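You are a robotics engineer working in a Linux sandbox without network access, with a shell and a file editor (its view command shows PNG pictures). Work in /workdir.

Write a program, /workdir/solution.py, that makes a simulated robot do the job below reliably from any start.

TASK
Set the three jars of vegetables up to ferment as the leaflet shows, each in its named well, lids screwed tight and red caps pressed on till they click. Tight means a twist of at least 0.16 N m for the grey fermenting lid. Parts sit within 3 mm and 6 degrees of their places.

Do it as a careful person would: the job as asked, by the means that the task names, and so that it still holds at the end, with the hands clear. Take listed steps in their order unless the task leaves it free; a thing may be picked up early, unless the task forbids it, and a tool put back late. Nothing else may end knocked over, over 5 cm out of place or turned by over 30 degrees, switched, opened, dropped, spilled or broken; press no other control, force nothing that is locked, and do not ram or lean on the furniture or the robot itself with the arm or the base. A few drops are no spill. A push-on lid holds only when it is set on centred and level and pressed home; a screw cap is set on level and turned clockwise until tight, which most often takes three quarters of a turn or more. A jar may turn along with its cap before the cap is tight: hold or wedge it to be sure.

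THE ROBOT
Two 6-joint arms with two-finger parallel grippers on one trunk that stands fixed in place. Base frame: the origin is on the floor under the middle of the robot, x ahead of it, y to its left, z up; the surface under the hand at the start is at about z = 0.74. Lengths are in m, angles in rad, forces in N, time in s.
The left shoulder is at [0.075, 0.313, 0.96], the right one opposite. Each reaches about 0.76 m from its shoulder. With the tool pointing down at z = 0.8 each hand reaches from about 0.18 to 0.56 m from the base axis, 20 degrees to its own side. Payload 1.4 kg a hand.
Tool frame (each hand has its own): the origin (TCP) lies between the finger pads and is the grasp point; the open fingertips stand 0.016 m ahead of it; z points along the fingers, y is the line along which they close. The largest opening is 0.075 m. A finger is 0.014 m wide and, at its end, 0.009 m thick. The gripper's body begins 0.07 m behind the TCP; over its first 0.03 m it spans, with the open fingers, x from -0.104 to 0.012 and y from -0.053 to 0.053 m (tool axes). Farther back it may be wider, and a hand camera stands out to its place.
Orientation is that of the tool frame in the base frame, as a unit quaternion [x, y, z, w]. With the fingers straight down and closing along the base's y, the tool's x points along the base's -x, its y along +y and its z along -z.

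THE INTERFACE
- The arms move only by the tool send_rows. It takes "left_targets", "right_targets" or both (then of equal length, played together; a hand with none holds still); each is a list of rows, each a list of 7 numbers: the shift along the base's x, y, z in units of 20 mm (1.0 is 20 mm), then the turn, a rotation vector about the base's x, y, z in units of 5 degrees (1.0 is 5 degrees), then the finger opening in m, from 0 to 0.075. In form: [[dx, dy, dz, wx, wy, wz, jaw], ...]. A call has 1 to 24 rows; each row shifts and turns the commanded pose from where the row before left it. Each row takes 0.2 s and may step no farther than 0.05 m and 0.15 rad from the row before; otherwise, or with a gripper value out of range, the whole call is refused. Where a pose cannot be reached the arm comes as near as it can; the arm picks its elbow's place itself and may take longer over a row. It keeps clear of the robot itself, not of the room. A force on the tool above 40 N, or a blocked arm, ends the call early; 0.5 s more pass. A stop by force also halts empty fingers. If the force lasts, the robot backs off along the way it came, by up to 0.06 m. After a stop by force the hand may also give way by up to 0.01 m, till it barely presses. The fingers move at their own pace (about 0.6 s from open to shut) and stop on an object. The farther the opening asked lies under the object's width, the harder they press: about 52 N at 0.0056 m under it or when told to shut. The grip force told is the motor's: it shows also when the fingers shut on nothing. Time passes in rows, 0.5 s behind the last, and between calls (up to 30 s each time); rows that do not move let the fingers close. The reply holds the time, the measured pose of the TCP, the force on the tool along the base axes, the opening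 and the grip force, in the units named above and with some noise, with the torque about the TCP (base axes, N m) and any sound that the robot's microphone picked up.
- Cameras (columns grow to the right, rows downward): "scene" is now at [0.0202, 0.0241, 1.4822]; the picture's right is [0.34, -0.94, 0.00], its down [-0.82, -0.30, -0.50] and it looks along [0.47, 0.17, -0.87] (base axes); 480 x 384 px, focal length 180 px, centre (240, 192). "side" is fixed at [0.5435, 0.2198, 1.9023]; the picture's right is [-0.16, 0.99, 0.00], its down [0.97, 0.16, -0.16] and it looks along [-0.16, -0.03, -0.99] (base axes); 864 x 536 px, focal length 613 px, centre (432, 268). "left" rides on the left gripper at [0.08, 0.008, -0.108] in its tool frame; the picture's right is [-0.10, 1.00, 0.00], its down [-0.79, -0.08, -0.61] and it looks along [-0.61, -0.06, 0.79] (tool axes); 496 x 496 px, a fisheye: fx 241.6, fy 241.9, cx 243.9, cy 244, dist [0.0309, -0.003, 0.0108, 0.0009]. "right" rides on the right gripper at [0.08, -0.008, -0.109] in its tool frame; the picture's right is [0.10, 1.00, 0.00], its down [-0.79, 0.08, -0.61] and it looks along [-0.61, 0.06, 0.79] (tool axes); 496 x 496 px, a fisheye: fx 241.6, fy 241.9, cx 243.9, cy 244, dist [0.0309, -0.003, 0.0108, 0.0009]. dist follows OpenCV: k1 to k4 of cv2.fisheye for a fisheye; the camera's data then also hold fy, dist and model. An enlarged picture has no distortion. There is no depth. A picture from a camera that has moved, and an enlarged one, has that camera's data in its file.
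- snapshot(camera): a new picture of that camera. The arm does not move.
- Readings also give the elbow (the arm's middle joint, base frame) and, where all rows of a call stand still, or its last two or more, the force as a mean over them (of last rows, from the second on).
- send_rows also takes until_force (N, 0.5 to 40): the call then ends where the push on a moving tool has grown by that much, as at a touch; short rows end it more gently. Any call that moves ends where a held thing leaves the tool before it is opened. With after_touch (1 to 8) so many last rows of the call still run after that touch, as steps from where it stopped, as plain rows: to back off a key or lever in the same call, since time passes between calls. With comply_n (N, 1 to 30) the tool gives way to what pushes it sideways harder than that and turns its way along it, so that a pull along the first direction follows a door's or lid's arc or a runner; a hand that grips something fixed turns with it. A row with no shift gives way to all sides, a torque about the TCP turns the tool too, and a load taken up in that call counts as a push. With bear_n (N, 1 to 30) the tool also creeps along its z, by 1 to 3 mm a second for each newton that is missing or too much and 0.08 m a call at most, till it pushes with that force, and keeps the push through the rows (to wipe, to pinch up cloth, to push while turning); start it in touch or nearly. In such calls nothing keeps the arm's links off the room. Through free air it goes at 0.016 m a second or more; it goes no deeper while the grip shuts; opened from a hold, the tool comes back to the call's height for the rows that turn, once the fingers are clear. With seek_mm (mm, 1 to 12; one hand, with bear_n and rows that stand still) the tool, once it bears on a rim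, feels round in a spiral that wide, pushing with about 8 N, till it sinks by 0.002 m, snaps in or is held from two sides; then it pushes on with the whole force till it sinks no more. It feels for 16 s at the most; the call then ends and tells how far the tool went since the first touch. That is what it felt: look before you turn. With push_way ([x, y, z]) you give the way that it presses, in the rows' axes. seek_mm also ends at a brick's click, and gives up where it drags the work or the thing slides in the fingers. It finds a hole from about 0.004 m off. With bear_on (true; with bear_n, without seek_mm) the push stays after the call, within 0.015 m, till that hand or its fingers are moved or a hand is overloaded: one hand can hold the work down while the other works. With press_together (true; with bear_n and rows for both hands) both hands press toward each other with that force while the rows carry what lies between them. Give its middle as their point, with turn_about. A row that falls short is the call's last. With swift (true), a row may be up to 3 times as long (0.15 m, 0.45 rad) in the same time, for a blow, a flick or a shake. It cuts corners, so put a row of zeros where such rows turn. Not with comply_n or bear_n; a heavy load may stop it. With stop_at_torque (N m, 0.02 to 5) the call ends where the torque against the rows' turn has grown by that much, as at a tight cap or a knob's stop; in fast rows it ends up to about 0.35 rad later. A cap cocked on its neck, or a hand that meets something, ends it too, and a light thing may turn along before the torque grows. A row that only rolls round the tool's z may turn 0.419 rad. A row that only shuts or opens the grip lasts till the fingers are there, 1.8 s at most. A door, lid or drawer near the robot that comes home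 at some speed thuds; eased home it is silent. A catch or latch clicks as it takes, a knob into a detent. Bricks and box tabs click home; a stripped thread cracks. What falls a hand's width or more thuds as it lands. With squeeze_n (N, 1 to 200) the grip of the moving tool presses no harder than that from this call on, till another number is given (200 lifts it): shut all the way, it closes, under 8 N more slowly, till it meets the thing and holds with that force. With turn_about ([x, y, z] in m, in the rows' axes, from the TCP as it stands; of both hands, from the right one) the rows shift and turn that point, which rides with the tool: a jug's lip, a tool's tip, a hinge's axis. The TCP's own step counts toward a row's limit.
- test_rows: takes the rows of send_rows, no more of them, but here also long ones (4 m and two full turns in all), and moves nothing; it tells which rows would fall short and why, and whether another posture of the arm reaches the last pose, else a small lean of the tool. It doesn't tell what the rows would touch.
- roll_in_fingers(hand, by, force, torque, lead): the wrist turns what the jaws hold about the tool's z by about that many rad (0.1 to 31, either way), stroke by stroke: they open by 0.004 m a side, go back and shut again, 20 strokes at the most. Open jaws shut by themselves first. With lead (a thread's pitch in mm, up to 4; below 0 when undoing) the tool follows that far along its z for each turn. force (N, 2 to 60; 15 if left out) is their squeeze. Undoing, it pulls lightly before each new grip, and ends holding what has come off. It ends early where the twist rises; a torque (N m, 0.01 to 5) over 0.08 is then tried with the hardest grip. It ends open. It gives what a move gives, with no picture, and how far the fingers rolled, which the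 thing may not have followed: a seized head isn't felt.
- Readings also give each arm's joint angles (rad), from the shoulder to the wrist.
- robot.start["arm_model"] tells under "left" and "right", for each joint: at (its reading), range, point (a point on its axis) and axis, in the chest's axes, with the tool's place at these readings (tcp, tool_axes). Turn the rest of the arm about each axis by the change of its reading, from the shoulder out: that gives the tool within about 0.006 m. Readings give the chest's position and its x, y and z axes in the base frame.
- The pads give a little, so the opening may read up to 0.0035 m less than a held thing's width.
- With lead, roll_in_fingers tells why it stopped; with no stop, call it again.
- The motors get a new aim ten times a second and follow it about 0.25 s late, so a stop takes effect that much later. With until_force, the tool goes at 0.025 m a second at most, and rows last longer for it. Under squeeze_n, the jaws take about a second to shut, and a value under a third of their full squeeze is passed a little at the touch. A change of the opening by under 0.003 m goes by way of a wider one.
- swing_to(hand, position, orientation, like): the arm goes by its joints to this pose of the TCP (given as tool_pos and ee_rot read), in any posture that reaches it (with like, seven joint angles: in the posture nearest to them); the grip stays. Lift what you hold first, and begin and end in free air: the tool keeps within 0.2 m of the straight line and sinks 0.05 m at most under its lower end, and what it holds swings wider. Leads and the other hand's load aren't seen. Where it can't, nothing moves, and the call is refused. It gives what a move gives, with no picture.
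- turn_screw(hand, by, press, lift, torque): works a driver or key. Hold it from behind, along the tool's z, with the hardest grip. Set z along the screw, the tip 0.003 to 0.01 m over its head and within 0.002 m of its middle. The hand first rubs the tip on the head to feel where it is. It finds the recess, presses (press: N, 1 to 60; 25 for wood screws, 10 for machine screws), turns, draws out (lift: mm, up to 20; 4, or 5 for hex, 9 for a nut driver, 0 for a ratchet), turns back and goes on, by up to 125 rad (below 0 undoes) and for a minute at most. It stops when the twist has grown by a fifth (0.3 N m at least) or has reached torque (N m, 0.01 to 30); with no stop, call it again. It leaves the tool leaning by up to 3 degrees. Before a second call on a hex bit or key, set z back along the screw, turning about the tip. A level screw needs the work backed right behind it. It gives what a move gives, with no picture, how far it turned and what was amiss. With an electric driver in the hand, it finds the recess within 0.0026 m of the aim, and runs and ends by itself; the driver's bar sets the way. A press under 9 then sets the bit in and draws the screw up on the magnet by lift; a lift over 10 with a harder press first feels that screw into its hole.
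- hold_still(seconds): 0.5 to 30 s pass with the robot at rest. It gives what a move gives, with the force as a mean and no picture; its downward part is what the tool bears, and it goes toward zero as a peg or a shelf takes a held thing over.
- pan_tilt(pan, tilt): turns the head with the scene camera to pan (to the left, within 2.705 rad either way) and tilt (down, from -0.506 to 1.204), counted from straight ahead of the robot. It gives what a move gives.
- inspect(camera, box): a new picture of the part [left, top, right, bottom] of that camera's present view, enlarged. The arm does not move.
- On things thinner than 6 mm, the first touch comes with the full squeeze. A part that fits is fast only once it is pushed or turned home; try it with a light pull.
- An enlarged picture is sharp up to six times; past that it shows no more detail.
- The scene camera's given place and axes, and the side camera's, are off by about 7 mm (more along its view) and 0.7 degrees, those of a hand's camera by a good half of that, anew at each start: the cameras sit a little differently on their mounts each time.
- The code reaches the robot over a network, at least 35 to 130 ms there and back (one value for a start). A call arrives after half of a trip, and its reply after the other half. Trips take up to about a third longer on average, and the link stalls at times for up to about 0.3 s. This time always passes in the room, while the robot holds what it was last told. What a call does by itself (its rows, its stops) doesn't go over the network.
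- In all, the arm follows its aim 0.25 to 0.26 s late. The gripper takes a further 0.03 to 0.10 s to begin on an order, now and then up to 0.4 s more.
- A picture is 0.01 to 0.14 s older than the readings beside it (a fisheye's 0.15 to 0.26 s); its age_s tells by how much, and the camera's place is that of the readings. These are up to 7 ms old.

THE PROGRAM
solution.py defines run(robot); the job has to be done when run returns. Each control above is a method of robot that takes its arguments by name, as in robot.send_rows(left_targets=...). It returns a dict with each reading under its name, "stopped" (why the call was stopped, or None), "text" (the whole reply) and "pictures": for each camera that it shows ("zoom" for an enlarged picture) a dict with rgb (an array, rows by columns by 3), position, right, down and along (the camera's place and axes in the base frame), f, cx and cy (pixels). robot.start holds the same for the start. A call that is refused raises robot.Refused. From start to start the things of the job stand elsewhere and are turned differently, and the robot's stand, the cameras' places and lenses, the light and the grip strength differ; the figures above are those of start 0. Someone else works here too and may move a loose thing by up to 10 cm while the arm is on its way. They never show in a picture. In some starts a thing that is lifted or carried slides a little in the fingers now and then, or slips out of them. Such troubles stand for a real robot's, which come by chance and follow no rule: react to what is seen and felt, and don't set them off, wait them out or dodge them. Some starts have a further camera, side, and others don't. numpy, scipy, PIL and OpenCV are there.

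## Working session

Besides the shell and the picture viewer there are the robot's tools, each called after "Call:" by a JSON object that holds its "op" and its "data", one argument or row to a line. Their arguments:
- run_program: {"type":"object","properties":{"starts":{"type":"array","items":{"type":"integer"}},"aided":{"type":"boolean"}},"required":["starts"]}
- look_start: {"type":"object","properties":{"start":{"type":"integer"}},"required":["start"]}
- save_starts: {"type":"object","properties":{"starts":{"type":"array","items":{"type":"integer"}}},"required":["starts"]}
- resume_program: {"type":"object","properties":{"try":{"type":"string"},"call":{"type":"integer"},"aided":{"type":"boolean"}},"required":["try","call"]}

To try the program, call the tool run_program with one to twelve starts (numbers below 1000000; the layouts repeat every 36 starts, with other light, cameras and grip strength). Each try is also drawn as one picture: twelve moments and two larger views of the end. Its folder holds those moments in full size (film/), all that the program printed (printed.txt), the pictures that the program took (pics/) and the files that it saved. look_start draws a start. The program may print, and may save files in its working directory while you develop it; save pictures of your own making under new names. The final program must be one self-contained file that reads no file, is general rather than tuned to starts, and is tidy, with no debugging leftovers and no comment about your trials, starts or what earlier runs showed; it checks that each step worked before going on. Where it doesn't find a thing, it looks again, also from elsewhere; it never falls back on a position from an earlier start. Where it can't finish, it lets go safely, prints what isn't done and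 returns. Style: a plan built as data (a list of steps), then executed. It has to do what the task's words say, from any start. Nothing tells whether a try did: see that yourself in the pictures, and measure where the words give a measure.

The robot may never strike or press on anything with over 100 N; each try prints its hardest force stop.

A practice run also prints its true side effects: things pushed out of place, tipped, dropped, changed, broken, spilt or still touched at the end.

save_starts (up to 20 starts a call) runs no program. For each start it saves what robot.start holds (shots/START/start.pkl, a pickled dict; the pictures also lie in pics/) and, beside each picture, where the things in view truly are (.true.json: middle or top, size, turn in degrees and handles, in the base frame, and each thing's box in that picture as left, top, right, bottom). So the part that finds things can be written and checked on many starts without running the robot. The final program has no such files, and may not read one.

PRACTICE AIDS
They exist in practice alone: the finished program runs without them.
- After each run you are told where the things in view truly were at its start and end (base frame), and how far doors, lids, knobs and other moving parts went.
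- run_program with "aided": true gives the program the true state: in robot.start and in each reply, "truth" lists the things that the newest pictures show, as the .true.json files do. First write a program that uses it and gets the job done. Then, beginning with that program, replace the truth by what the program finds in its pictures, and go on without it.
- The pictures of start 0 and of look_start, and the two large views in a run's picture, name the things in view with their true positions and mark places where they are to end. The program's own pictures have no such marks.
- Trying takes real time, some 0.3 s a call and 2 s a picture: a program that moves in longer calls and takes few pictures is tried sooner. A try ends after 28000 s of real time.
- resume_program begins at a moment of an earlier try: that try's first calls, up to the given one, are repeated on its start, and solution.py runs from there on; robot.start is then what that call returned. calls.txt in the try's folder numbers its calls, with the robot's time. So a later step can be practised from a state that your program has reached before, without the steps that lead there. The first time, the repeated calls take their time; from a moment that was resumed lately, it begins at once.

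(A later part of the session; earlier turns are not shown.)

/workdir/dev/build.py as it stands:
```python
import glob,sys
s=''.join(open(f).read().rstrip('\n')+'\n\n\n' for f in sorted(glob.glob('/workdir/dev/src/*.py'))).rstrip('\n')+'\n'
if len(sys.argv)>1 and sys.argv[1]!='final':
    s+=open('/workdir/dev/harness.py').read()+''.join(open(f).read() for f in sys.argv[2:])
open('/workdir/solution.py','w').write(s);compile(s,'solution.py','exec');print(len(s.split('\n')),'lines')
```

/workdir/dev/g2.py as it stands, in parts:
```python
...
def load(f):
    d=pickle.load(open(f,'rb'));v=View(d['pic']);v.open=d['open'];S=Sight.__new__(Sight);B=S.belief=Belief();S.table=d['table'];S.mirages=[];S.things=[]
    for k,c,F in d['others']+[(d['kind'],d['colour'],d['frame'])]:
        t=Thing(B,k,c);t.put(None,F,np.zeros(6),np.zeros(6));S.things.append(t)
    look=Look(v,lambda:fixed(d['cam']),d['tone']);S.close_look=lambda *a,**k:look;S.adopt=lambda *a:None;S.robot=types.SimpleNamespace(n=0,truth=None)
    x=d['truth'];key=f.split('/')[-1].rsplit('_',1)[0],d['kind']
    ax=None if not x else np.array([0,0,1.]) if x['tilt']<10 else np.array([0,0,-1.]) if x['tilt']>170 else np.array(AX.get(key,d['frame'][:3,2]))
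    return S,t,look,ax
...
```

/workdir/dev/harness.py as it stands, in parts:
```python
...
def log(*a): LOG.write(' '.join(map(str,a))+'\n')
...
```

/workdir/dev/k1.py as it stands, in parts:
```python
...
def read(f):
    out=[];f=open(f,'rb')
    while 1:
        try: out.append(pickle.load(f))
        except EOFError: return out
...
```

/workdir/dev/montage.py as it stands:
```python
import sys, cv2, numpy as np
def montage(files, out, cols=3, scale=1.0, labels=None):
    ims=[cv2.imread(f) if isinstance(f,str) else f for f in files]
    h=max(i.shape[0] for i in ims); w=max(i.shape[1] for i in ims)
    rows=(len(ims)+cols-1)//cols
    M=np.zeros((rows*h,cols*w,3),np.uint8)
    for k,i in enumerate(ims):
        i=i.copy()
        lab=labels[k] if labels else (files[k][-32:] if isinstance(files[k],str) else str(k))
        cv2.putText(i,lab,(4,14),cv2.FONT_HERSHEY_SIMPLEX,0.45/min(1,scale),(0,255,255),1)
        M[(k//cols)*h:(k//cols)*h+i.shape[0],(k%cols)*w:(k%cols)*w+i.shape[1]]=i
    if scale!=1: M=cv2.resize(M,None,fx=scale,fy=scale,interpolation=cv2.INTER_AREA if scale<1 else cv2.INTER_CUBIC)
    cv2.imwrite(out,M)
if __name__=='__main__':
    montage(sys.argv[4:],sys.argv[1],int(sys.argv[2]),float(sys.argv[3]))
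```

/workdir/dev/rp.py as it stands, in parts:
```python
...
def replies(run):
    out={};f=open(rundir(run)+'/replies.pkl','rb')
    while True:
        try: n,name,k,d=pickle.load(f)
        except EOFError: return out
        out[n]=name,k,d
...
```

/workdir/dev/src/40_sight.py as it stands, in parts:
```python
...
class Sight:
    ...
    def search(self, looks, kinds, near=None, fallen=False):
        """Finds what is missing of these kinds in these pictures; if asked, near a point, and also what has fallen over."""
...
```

```bash
cd /workdir/dev && cat src/70_job.py | sed -n 331,640p
```

```text
    def put_down(self, arm):
        """Sets what a hand holds on the handiest free spot, upright if that can be done and it was taken squarely."""
        thing, tilt = arm.held, tilt_of(arm)
        leans = (90,) if any(arm.part.askew) else (0, *thing.shape.falls)
        thing.strayed = True
        spots = self.planner.free_spots(thing, arm, arm, self.planner.obstacles(), np.fmod(tilt[0], np.pi / 2))
        places = [pose(spot) @ stance for spot in spots for stance in stances(thing.shape, leans, 8)]
        self.set_on_table(arm, min(places, key=lambda place: 5 * lean(place)
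                                   + self.planner.grasps(arm, thing, place, arm.part, tilt)[0][0]))

    def hand_over(self, move):
        """Picks a fallen part up by its foot and lets the other hand take it by its top; gives that hand."""
        giver, thing, part = move.arm, move.thing, PARTS[move.thing.kind]
        taker = next(arm for arm in self.arms.values() if arm is not giver)
        self.take_bearings(taker)
        self.pick(move)
        giver.rise(0.04)
        frame, grasp = self.planner.meeting(giver, taker)
        giver.travel(self.planner.route(giver, giver.joints_for(frame @ inverse(thing.frame) @ giver.frame)))
        self.sight.peer(giver.side, [thing])

        def reaching(distance):
            return thing.frame @ raised(grasp, distance)

        taker.jaw = part.opening
        taker.travel(self.planner.route(taker, taker.joints_for(reaching(STANDOFF))))
        self.sight.glance(taker.side)
        try:
            for distance in (part.hover, 0.003, 0.0):
                if not self.sight.peer(taker.side, [thing])[thing] and distance:
                    raise Trouble(f"the {thing.kind} is not to be seen in the other hand")
                taker.glide(reaching(distance))
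                taker.settle(reaching(distance), GRASP_POINT, 1.5 * MM)
            self.take_up(taker, thing, part)
            self.let_go(giver, 0.02)
        finally:
            if not taker.held:
                taker.grip(part.opening)
            taker.glide(pose(STANDOFF * thing.frame[:3, 2]) @ taker.frame)
        return taker

    def make_room(self, step):
        """Moves the parts that the hands could not get at once the jars and what goes on them stand in the way."""
        for thing in self.sight.things:
            for _ in range(3):
                move = thing.is_loose() and self.planner.way_out(thing)
                if move:
                    self.relocate(move)
                if not (move and move.part.drags):
                    break

    # ---- fitting

    def lower_in(self, arm, base, tool):
        """Lines the held part up over the mouth of its base and lowers it in, a little aside if it keeps catching."""
        thing, part, release = arm.held, arm.part, release_height(arm)
        over, inside = part.mouth + 0.004, max(part.mouth - 0.007, release)
        for aside in np.array([(0, 0, 0), (0, 0, 0), (2, 0, 0), (-2, 0, 0), (0, 2, 0), (0, -2, 0)]) * MM:
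            aside = pose(carry(spin(tilt_and_heading(arm.frame)[1]), aside))
            arm.glide(aside @ tool(over))
            for _ in range(3):
                before = tool(over)
                self.sight.peer(arm.side, [base, thing])
                arm.settle(aside @ tool(over), in_grip(arm, 0), 1.1 * MM)
                if norm(carry(tool(over) - before, in_grip(arm, 0))) < 1.5 * MM:
                    break
            for _ in range(2):
                arm.shift(carry(aside @ tool(inside) - arm.frame, in_grip(arm, 0)), in_grip(arm, 0), free=False)
                if seat_on(thing, base)[2] < inside + 0.002:
                    return arm.glide(aside @ tool(release), 0.006, free=False)
                if arm.felt()[0][2] > 6:
                    break
            self.sight.belief.loosen(base.part, spreads(0.6 * (base.kind == "jar"), 0, 0))
        raise Trouble(f"the {thing.kind} does not go onto the {base.kind}")

    def turning(self, arm, angle, level):
        """Joints that turn the held lid clockwise along its thread, by this angle or as far as they stay steady."""
        angles = np.arange(0, angle, TURN_STEP * np.sign(angle))
        axis = pose(arm.held.frame[:3, 3])
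        path = arm.joints_for(raised(axis @ spin(-angles) @ inverse(axis) @ arm.frame, -THREAD_PITCH * angles / (2 * np.pi)))
        ease = self.planner.ease(arm, path, arm.held)
        return path[:1 + (ease[1:] > np.clip(ease[0], -0.35, level) - 0.04).cumprod().sum()]

    def screw_down(self, arm, jar):
        """Turns the lid stroke by stroke until it is tight, pressing the jar into its well so that it stays."""
        turned, twists = 0.0, []
        for _ in range(20):
            grasp, level = self.planner.stroke(arm, arm.held)
            arm.rest()
            path, row = self.turning(arm, 3.6, level), 0
            while row + 1 < len(path) and not is_tight(twists):
                late = turned + row * TURN_STEP > 5 or max(twists, default=0) > TIGHT_TWIST / 2
                start, row = row, min(row + (5 if late else 10), len(path) - 1)
                arm.drive(path[start:row + 1], False, WEDGING_PRESS if late else 14.0)
                force, torque = arm.felt()
                if norm(force[:2]) > 13:
                    break
                twists.append(torque[2])
            arm.bear(0.0, path[row])
            turned += row * TURN_STEP
            if is_tight(twists):
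                return
            if turned > 6 * np.pi:
                break
            self.regrip(arm, jar, grasp)
        raise Trouble("the lid does not get tight")

    def regrip(self, arm, jar, grasp):
        """Lets the lid go, turns the open hand back round it and takes it again."""
        lid, part = arm.held, arm.part
        axis = pose(lid.frame[:3, 3])
        self.leave_on(lid, jar, seat_on(lid, jar)[2])
        self.let_go(arm, WIDE_OPEN)
        away = spin(-np.arctan2(*(axis[:3, 3] - ARM_FOOT[arm.side])[1::-1]))
        tilts, headings = np.linspace(tilt_and_heading(away @ arm.frame), tilt_and_heading(away @ grasp), 12).T
        arm.travel(arm.joints_for(axis @ inverse(away) @ part.held_at(headings, tilts)))
        self.sight.peer(arm.side, [lid])
        arm.settle(pose(lid.frame[:3, 3]) @ grasp, GRASP_POINT, 1.3 * MM)
        self.take_up(arm, lid, part)

    def drive_home(self, arm, base, tool):
        """Seats a part that has passed the mouth of its base: by screwing, by pressing or by centring it to drop."""
        thing, part, touching = arm.held, arm.part, arm.joints
        if thing.kind == "lid":
            arm.bear(part.press, touching)
            return self.screw_down(arm, base)
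        if thing.kind == "cap":
            for force in (8.0, 14.0, 20.0, 26.0, 32.0):
                if not arm.clicked:
                    arm.bear(force, touching)
        elif part.press:
            for force in (part.press / 2, part.press):
                arm.bear(force, touching)
        if part.press:
            arm.rest()
        release = release_height(arm)
        self.sight.peer(arm.side, [base, thing])
        if not part.press:
            for _ in range(2):
                arm.settle(tool(release), in_grip(arm, thing.shape.height / 2), 0.8 * MM)
        if seat_on(thing, base)[2] > release + 0.004:
            raise Trouble(f"the {thing.kind} does not go home")

    def base_of(self, kind, vegetable):
        onto = PARTS[kind].onto
        return self.sight.one("well", vegetable) if onto == "well" else self.sitting(onto, vegetable)

    def sitting(self, kind, vegetable):
        """The part of this kind that sits on a vegetable's stack, if there is one."""
        base = self.base_of(kind, vegetable)
        return next((thing for thing in self.sight.all(kind) if base and thing.parent is base), None)

    def fetch(self, step, base):
        """Takes the step's part in hand, by way of the table where no arm can do it all; gives that arm."""
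        for _ in range(5):
            sitting = self.sitting(step.kind, step.vegetable)
            things = [sitting] if sitting else [thing for thing in self.sight.all(step.kind)
                                                if thing.is_loose() and thing.colour in (step.kind, step.vegetable)]
            if not things:
                if step.tries % 3 == 2:
                    self.combed_for, self.sight.mirages = set(), []
                raise Trouble(f"no {step.kind} is to be seen")
            move = self.planner.best_move(things, base)
            if not np.isfinite(move.cost):
                break
            if move.place is None and move.part is PARTS[step.kind]:
                self.pick(move)
                return move.arm
            self.relocate(move)
        raise Trouble(f"no {step.kind} is within reach")

    def fit(self, step):
        """Puts one part in its place."""
        base = self.last_base = self.base_of(step.kind, step.vegetable)
        arm = self.busy_arm() or self.fetch(step, base)
        thing, part, arm.clicked = arm.held, arm.part, False
        if is_inside(thing, base):
            tool = holding_for(arm, lambda: base.frame, inverse(base.frame) @ arm.frame)
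            if thing.kind == "lid":
                arm.drive(self.turning(arm, -0.9, 0.0), False, 14.0)
        else:
            if not self.lift(arm):
                raise Moved(f"the {thing.kind} has slid in the fingers")
            cost, grasps = self.planner.fittings(arm, thing, base, tilt_of(arm))
            if not np.isfinite(cost[0]):
                raise Trouble(f"the {thing.kind} cannot be fitted as it is held")
            tool = holding_for(arm, lambda: base.frame, grasps[0])
            self.go_over(arm, lambda: tool(part.mouth + 0.025), base)
            self.check_base(arm, base)
            self.lower_in(arm, base, tool)
        self.drive_home(arm, base, tool)
        self.leave_on(thing, base, part.seat)
        thing.home = thing.kind == "float"
        self.let_go(arm, part.wider)
        arm.rise(part.hover + 0.01)
        self.check_seat(arm, thing, base, strict=step.tries < self.MOST_TRIES / 2)
        if thing.kind == "cap" and not arm.clicked and step.tries < 3:
            thing.home = False
            raise Moved("the cap did not click")

    # ---- going through the plan

    def busy_arm(self):
        return next((arm for arm in self.arms.values() if arm.held), None)

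    def free_hand(self, arm):
        """Finds out what a hand still holds, leaves a part that is in its place there, and draws the hand up."""
        thing, base = arm.held, self.last_base
        if thing:
            arm.grip(0.0)
            if arm.opening < 0.003:
                self.sight.lose(thing)
                self.last_aim = arm.held = None
            elif base and base.is_known() and base.kind == arm.part.onto and arm.part.press and is_inside(thing, base):
                arm.rest()
                self.leave_on(thing, base, seat_on(thing, base)[2])
                arm.held = None
        if not arm.held and not arm.jaw and arm.opening > 0.003 and arm.part:
            arm.grip(min(arm.opening + arm.part.wider, WIDE_OPEN))
        arm.rise(0.045)

    def recover(self, tries):
        """After trouble: takes the hands out of the work and, if they are empty, looks everything over."""
        trouble, self.trouble = self.trouble, None
        for arm in self.arms.values():
            if not arm.parked:
                self.free_hand(arm)
        if isinstance(trouble, Hindered) and self.last_aim:
            self.planner.grudges.append(self.last_aim)
        self.fumbles += 1
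        self.sight.unsettle(0.3 * np.clip(tries - 1, 0, 2))
        if not self.busy_arm() and self.sight.one("well").known:
            self.look_round()

    def is_done(self, step):
        if not step.kind:
            return step.done
        thing = self.sitting(step.kind, step.vegetable)
        return bool(thing and thing.home)

    def next_step(self, plan):
        """The first step that is still to do and can be done: all that comes before it on its jar is done."""
        given_up = set()
        for step in plan:
            if not self.is_done(step) and step.vegetable not in given_up:
                if step.tries < self.MOST_TRIES:
                    return step
                if not self.sight.one("well").known:
                    break
                given_up |= {step.vegetable} - {""}
        return None

    def attempt(self, step):
        step.tries += 1
        try:
            if self.trouble:
                self.recover(step.tries - 1)
                step.tries -= 1
                return
            arm = self.busy_arm()
            if arm and (arm.part != PARTS.get(step.kind) or arm.held.colour not in (step.kind, step.vegetable) or self.fumbles > 1):
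                self.put_down(arm)
            getattr(self, step.action)(step)
            step.done, self.planner.grudges = True, []
        except Exception as trouble:
            print(f"{step}: {trouble}")
            self.trouble = None if isinstance(trouble, Moved) else trouble

    def finish(self):
        """Sets down what is still held and takes the hands clear."""
        for arm in self.arms.values():
            for _ in range(3):
                try:
                    if self.trouble and not arm.parked:
                        self.free_hand(arm)
                    if arm.held:
                        self.put_down(arm)
                    self.park(arm)
                    break
                except Exception as trouble:
                    print(f"clearing the {arm.side} hand: {trouble}")
                    self.trouble = trouble


def run(robot):
    plan, worker = make_plan(), Worker(robot)
    while step := worker.next_step(plan):
        worker.attempt(step)
    worker.finish()
    undone = [str(step) for step in plan if step.kind and not worker.is_done(step)]
    print("Not done: " + ", ".join(undone) if undone else "All three jars are set up.")
```

```bash
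cd /workdir/dev && grep -h "^END" ../runs/034_start2[6-8]/log.txt | cut -c1-420 | head -4; grep -n "END" harness.py; python - <<'E'
import glob,re,numpy as np
est=[];tr=[]
for d in sorted(glob.glob('/workdir/runs/03[0-6]_start*')):
    try: L=open(d+'/log.txt').read().splitlines()
    except: continue
    for l in L:
        if l.startswith('END'):
            for p in l[4:].split(' | '):
                m=re.search(r'(\w+) est\[(\S+) (\S+) (\S+)\](?: true\[(\S+) (\S+) (\S+)\] t(\d+))?',p)
                if m and m[1]=='jar':
                    est.append(np.hypot(float(m[2]),float(m[3])))
                    if m[5]: tr.append((np.hypot(float(m[5]),float(m[6])),est[-1],d[-11:]))
print(len(est),np.percentile(est,[10,50,75,90,100]).round(2))
print(len(tr),np.percentile([t[0] for t in tr],[10,50,75,90,100]).round(2) if tr else '')
print(sorted(tr)[-12:])
E
```

```text
END kraut jar est[1.2 1.2 1.0] | weight est[0.3 1.3 -0.4] | lid est[-0.1 -0.0 -0.3] | airlock est[0.0 0.0 0.0] | float est[-0.3 -0.7 0.0] | cap est[-0.4 0.1 -0.2]
END beet jar est[1.5 -0.7 0.8] | weight est[-0.8 0.5 0.5] | lid est[0.2 0.1 -0.4] | airlock est[-0.1 -0.2 -0.0] | float est[-1.2 1.2 0.2] | cap est[0.2 0.0 -0.0]
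END carrot jar est[-1.3 1.9 1.6] | weight est[-1.2 0.6 -1.7] | lid est[0.0 -0.1 -1.0] | airlock est[0.2 -0.0 -0.2] | float est[0.7 -1.1 0.0] | cap est[-0.2 -0.2 -0.3]
END kraut jar est[-0.4 1.3 1.8] | weight est[-1.4 -0.4 -2.3] | lid est[0.2 0.3 -2.0] | airlock est[-0.9 -0.3 0.9] | float est[0.6 -0.5 -0.2] | cap est[-0.0 -0.0 -0.3]
131:        log('END',v,' | '.join(o))
149 [0.9  1.66 2.06 2.55 3.2 ]
0 
[]
```

```bash
cd /workdir/dev && sed -n 112,135p harness.py; grep -h "^END" ../runs/036_start*/log.txt | cut -c1-260 | head -5; python - <<'E'
import pickle,glob,json
f=sorted(glob.glob('/workdir/shots/*/pics/*scene*.true.json'))[0]
d=json.load(open(f));print(f,type(d));
for t in (d if isinstance(d,list) else d.get('things',d)): print(str(t)[:230])
E
```

```text
    log(f"STEP {step} {'(recover)' if s.trouble else ''} try {step.tries} call {s.robot.n} cpu {time.process_time():.0f} wall {time.time()-T0:.0f}")
    return old(s,step)
for _n in('fit','recover','look_round','make_room'):
    @wrap(Worker,_n)
    def _(old,s,*a):
        try: return old(s,*a)
        except Exception as e:
            log('TROUBLE',repr(e),'at',[f'{f.name}:{f.lineno}' for f in traceback.extract_tb(e.__traceback__) if f.name not in('_','<lambda>')])
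            if not isinstance(e,Trouble): log(traceback.format_exc())
            raise
def report(W):
    S=W.sight
    for v in VEGETABLES:
        o=[]
        for k in PARTS:
            t=W.sitting(k,v)
            if t:
                x,b=true_of(S,t),true_of(S,t.parent);r=inverse(t.parent.frame)@t.frame
                o.append(f"{k} est{f1(r[:3,3]-PARTS[k].seat*UP)}"+(f" true{f1(np.array(x['centre'])-b['centre'])} t{x['tilt']}" if x and b else ''))
        log('END',v,' | '.join(o))
def run(robot):
    global LOG,DATA,PLAN
    LOG=open('log.txt','w',buffering=1);DATA=open('replies.pkl','wb');os.makedirs('ov',exist_ok=True)
    d=dict(robot.start);pickle.dump(d,open('start.pkl','wb'))
END kraut jar est[-1.5 -0.3 1.1] | weight est[0.3 0.8 0.1] true[0.0 1.0 35.0] t0 | lid est[-0.0 0.1 -0.4] true[0.0 0.0 54.0] t0 | airlock est[-0.1 0.3 -0.2] true[0.0 0.0 33.0] t0 | float est[0.2 0.7 0.1] true[0.0 1.0 6.0] t0 | cap est[-0.0 -0.3 0.3] true[0.0 0
END beet jar est[-1.9 1.5 1.0] | weight est[0.3 1.1 0.8] true[0.0 1.0 35.0] t0 | lid est[-0.0 0.1 -0.2] true[0.0 0.0 54.0] t0 | airlock est[0.1 0.2 -0.2] true[0.0 0.0 33.0] t0 | float est[-0.8 -0.5 0.0] true[-1.0 -1.0 6.0] t0 | cap est[0.1 -0.1 0.4]
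END carrot jar est[-1.1 -1.1 0.8] | weight est[-0.1 -0.4 -0.6] true[0.0 0.0 35.0] t0 | lid est[-0.1 0.1 -0.1] | airlock est[-0.0 0.2 -0.1] | float est[-0.3 1.3 0.1] true[0.0 2.0 6.0] t0 | cap est[0.1 -0.1 0.2]
END kraut jar est[0.5 0.6 0.9] | weight est[-0.7 0.3 -0.5] true[0.0 2.0 35.0] t0 | lid est[0.0 0.1 -0.3] | airlock est[0.0 0.1 -0.3] | float est[-1.0 0.6 0.2] true[-1.0 1.0 6.0] t0 | cap est[0.0 -0.3 0.5]
END beet jar est[-1.3 0.3 0.6] | weight est[-0.5 1.1 -0.1] true[0.0 1.0 35.0] t0 | lid est[-0.2 0.1 -0.2] true[0.0 0.0 54.0] t0 | airlock est[0.2 -0.1 0.1] true[1.0 0.0 33.0] t0 | float est[0.3 -0.3 0.2] true[0.0 -1.0 6.0] t0 | cap est[-0.2 0.2 0.3]
/workdir/shots/0/pics/000_scene.true.json <class 'dict'>
{'name': 'fermenting jar stand', 'centre': [0.338, 0.232, 0.754], 'size': [0.3, 0.092, 0.028], 'yaw': -90.0, 'tilt': 0, 'foot_top_z': [0.74, 0.768], 'box': [186, 181, 256, 220]}
{'name': 'kraut jar', 'centre': [0.372, 0.684, 0.792], 'size': [0.058, 0.058, 0.105], 'yaw': 65.0, 'tilt': 0, 'foot_top_z': [0.74, 0.845], 'box': [127, 154, 139, 173]}
{'name': 'stoneware weight', 'centre': [0.375, 0.594, 0.755], 'size': [0.041, 0.041, 0.03], 'yaw': 148.0, 'tilt': 0, 'foot_top_z': [0.74, 0.77], 'box': [152, 169, 161, 177]}
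{'name': 'clear airlock', 'centre': [0.309, -0.095, 0.774], 'size': [0.034, 0.034, 0.068], 'yaw': 45.0, 'tilt': 0, 'foot_top_z': [0.74, 0.808], 'box': [288, 221, 300, 232]}
{'name': 'yellow airlock float', 'centre': [0.397, -0.249, 0.755], 'size': [0.021, 0.021, 0.03], 'yaw': -13.0, 'tilt': 0, 'foot_top_z': [0.74, 0.77], 'box': [329, 219, 337, 226]}
{'name': 'beet jar', 'centre': [0.522, 0.399, 0.792], 'size': [0.058, 0.058, 0.105], 'yaw': 68.0, 'tilt': 0, 'foot_top_z': [0.74, 0.845], 'box': [196, 145, 211, 166]}
{'name': 'stoneware weight', 'centre': [0.289, 0.529, 0.755], 'size': [0.041, 0.041, 0.03], 'yaw': 125.0, 'tilt': 0, 'foot_top_z': [0.74, 0.77], 'box': [154, 187, 163, 195]}
{'name': 'clear airlock', 'centre': [0.316, -0.159, 0.774], 'size': [0.034, 0.034, 0.068], 'yaw': 129.0, 'tilt': 0, 'foot_top_z': [0.74, 0.808]}
{'name': 'yellow airlock float', 'centre': [0.432, 0.127, 0.755], 'size': [0.021, 0.021, 0.03], 'yaw': -102.0, 'tilt': 0, 'foot_top_z': [0.74, 0.77], 'box': [247, 186, 252, 193]}
{'name': 'carrot jar', 'centre': [0.642, 0.575, 0.792], 'size': [0.058, 0.058, 0.105], 'yaw': 41.0, 'tilt': 0, 'foot_top_z': [0.74, 0.845], 'box': [176, 119, 190, 141]}
{'name': 'stoneware weight', 'centre': [0.468, 0.557, 0.755], 'size': [0.041, 0.041, 0.03], 'yaw': 64.0, 'tilt': 0, 'foot_top_z': [0.74, 0.77], 'box': [168, 157, 177, 164]}
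{'name': 'clear airlock', 'centre': [0.573, -0.242, 0.774], 'size': [0.034, 0.034, 0.068], 'yaw': -21.0, 'tilt': 0, 'foot_top_z': [0.74, 0.808]}
{'name': 'yellow airlock float', 'centre': [0.588, -0.035, 0.755], 'size': [0.021, 0.021, 0.03], 'yaw': -3.0, 'tilt': 0, 'foot_top_z': [0.74, 0.77]}
{'name': 'grey fermenting lid', 'centre': [0.413, 0.455, 0.754], 'size': [0.06, 0.06, 0.028], 'yaw': 118.0, 'tilt': 0, 'foot_top_z': [0.74, 0.768], 'box': [178, 169, 191, 180]}
{'name': 'red airlock cap', 'centre': [0.383, -0.057, 0.746], 'size': [0.041, 0.041, 0.012], 'yaw': -39.0, 'tilt': 0, 'foot_top_z': [0.74, 0.752], 'box': [281, 207, 291, 217]}
{'name': 'grey fermenting lid', 'centre': [0.499, 0.284, 0.754], 'size': [0.06, 0.06, 0.028], 'yaw': -137.0, 'tilt': 0, 'foot_top_z': [0.74, 0.768], 'box': [218, 165, 230, 176]}
```

```bash
cd /workdir/dev && cat > w13.py <<'E'
from rp import *
out=[]
for run in sorted(glob.glob('/workdir/runs/0[2-3]*_start*')):
    if not os.path.exists(run+'/replies.pkl'): continue
    try: R=replies(run)
    except Exception: continue
    T=[R[n][2]['truth'] for n in R if R[n][2].get('truth')]
    if not T or 'All three' not in open(run+'/printed.txt').read(): continue
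    last={};stand=None;jars={}
    for t in T:
        for x in (t if isinstance(t,list) else t['things']):
            if 'stand' in x['name']: stand=x
            if x['name'].endswith(' jar'): jars[x['name']]=x
    if not stand: continue
    a=np.radians(stand['yaw']);u=np.array([np.cos(a),np.sin(a)]);v=np.array([-u[1],u[0]]);o=[]
    for j in jars.values():
        d=(np.array(j['centre'])-stand['centre'])[:2]*1000;k=round(d@u/100)
        if abs(j['centre'][2]-0.802)<0.002: out.append((k,d@u-100*k,d@v))
out=np.array(out);print(len(out))
m=out[out[:,0]==0];print('middle',np.sort(np.hypot(m[:,1],m[:,2])).round(1))
m=out[out[:,0]!=0];print('outer',np.sort(np.hypot(m[:,1],m[:,2])).round(1))
print('along (outer, signed outward)',np.sort(m[:,1]*m[:,0]).round(1))
E
python w13.py
```

```text
0Traceback (most recent call last):
  File "/workdir/dev/w13.py", line 20, in <module>
    m=out[out[:,0]==0];print('middle',np.sort(np.hypot(m[:,1],m[:,2])).round(1))
          ~~~^^^^^
IndexError: too many indices for array: array is 1-dimensional, but 2 were indexed
```

```bash
cd /workdir/dev && cat ../runs/036_start22/printed.txt | head -5; python - <<'E'
from rp import *
R=replies('036_start22')
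T=[R[n][2]['truth'] for n in R if R[n][2].get('truth')]
print(len(T),type(T[-1]));print(str(T[-1])[:900])
E
```

```text
undone 0
765 <class 'list'>
[{'name': 'fermenting jar stand', 'centre': [0.369, 0.174, 0.754], 'size': [0.3, 0.092, 0.028], 'yaw': 85.0, 'tilt': 0, 'foot_top_z': [0.74, 0.768]}, {'name': 'kraut jar', 'centre': [0.358, 0.076, 0.802], 'size': [0.058, 0.058, 0.105], 'yaw': 9.0, 'tilt': 0, 'foot_top_z': [0.75, 0.855]}, {'name': 'stoneware weight', 'centre': [0.358, 0.077, 0.837], 'size': [0.041, 0.041, 0.03], 'yaw': -73.0, 'tilt': 0, 'foot_top_z': [0.822, 0.852]}, {'name': 'clear airlock', 'centre': [0.376, 0.275, 0.889], 'size': [0.034, 0.034, 0.068], 'yaw': -56.0, 'tilt': 0, 'foot_top_z': [0.855, 0.923]}, {'name': 'yellow airlock float', 'centre': [0.359, 0.076, 0.895], 'size': [0.021, 0.021, 0.03], 'yaw': -54.0, 'tilt': 0, 'foot_top_z': [0.88, 0.91]}, {'name': 'beet jar', 'centre': [0.367, 0.175, 0.802], 'size': [0.058, 0.058, 0.105], 'yaw': -141.0, 'tilt': 0, 'foot_top_z': [0.75, 0.855]}, {'name': 'stoneware weight
```

```bash
cd /workdir/dev && sed -i "s/'All three' not in open(run+'\/printed.txt').read()/False/" w13.py && python w13.py
```

```text
199
middle [0.  0.  0.  1.  1.  1.  1.  1.  1.  1.  1.  1.  1.  1.  1.  1.4 1.4 1.4 1.4 1.4 1.4 1.4 1.4 1.4 1.4 1.4 1.4 1.4 1.4 1.4 1.4 1.4 1.4 1.4 1.4 1.4 1.4 2.  2.  2.  2.  2.
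 2.  2.  2.2 2.2 2.2 2.2 2.2 2.2 2.2 2.2 2.2 2.2 2.2 2.2 2.2 2.2 2.2 2.2 2.2 2.2 2.2 2.2 2.2 2.2 2.2 2.2 2.2 2.2 2.2 2.2 2.2 2.8 2.8 2.8 2.8 2.8]
outer [0.3 0.5 0.5 0.5 0.6 0.7 0.8 0.9 1.  1.  1.  1.  1.  1.  1.  1.  1.  1.1 1.1 1.1 1.2 1.2 1.3 1.3 1.3 1.3 1.3 1.4 1.4 1.4 1.4 1.4 1.4 1.4 1.4 1.4 1.4 1.5 1.5 1.5 1.5 1.6
 1.6 1.6 1.6 1.6 1.6 1.6 1.7 1.7 1.7 1.8 1.8 1.8 1.8 1.8 1.8 1.8 1.8 1.8 1.8 1.8 1.8 1.8 1.9 1.9 1.9 2.  2.  2.  2.  2.  2.  2.  2.  2.  2.  2.  2.  2.1 2.1 2.1 2.1 2.1
 2.1 2.1 2.1 2.1 2.1 2.2 2.2 2.2 2.2 2.2 2.2 2.2 2.2 2.3 2.3 2.3 2.4 2.4 2.4 2.5 2.5 2.7 2.7 2.7 2.8 2.8 2.8 2.8 2.8 2.8 2.9 2.9 3.  3.  3.1 3.3 4.1]
along (outer, signed outward) [-2.6 -2.3 -2.  -2.  -2.  -2.  -2.  -2.  -2.  -2.  -2.  -2.  -2.  -2.  -1.9 -1.9 -1.8 -1.8 -1.7 -1.7 -1.6 -1.6 -1.6 -1.5 -1.5 -1.4 -1.3 -1.2 -1.  -1.  -1.  -1.  -1.
 -1.  -1.  -1.  -1.  -1.  -1.  -1.  -1.  -1.  -0.9 -0.9 -0.9 -0.9 -0.9 -0.9 -0.8 -0.7 -0.6 -0.6 -0.5 -0.5 -0.1 -0.  -0.  -0.   0.   0.   0.   0.   0.   0.   0.   0.
  0.1  0.1  0.1  0.4  0.5  0.6  1.   1.   1.   1.   1.   1.   1.   1.   1.   1.   1.   1.   1.   1.   1.   1.   1.   1.   1.   1.   1.1  1.1  1.2  1.2  1.2  1.2  1.2
  1.3  1.3  1.3  1.3  1.3  1.5  1.5  1.6  1.6  2.   2.   2.   2.   2.   2.   2.   2.   2.   2.1  2.1  2.2  2.6]
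```

```bash
cd /workdir/dev && python build.py dev && cp ../solution.py code039.py
```

```text
2658 lines
```

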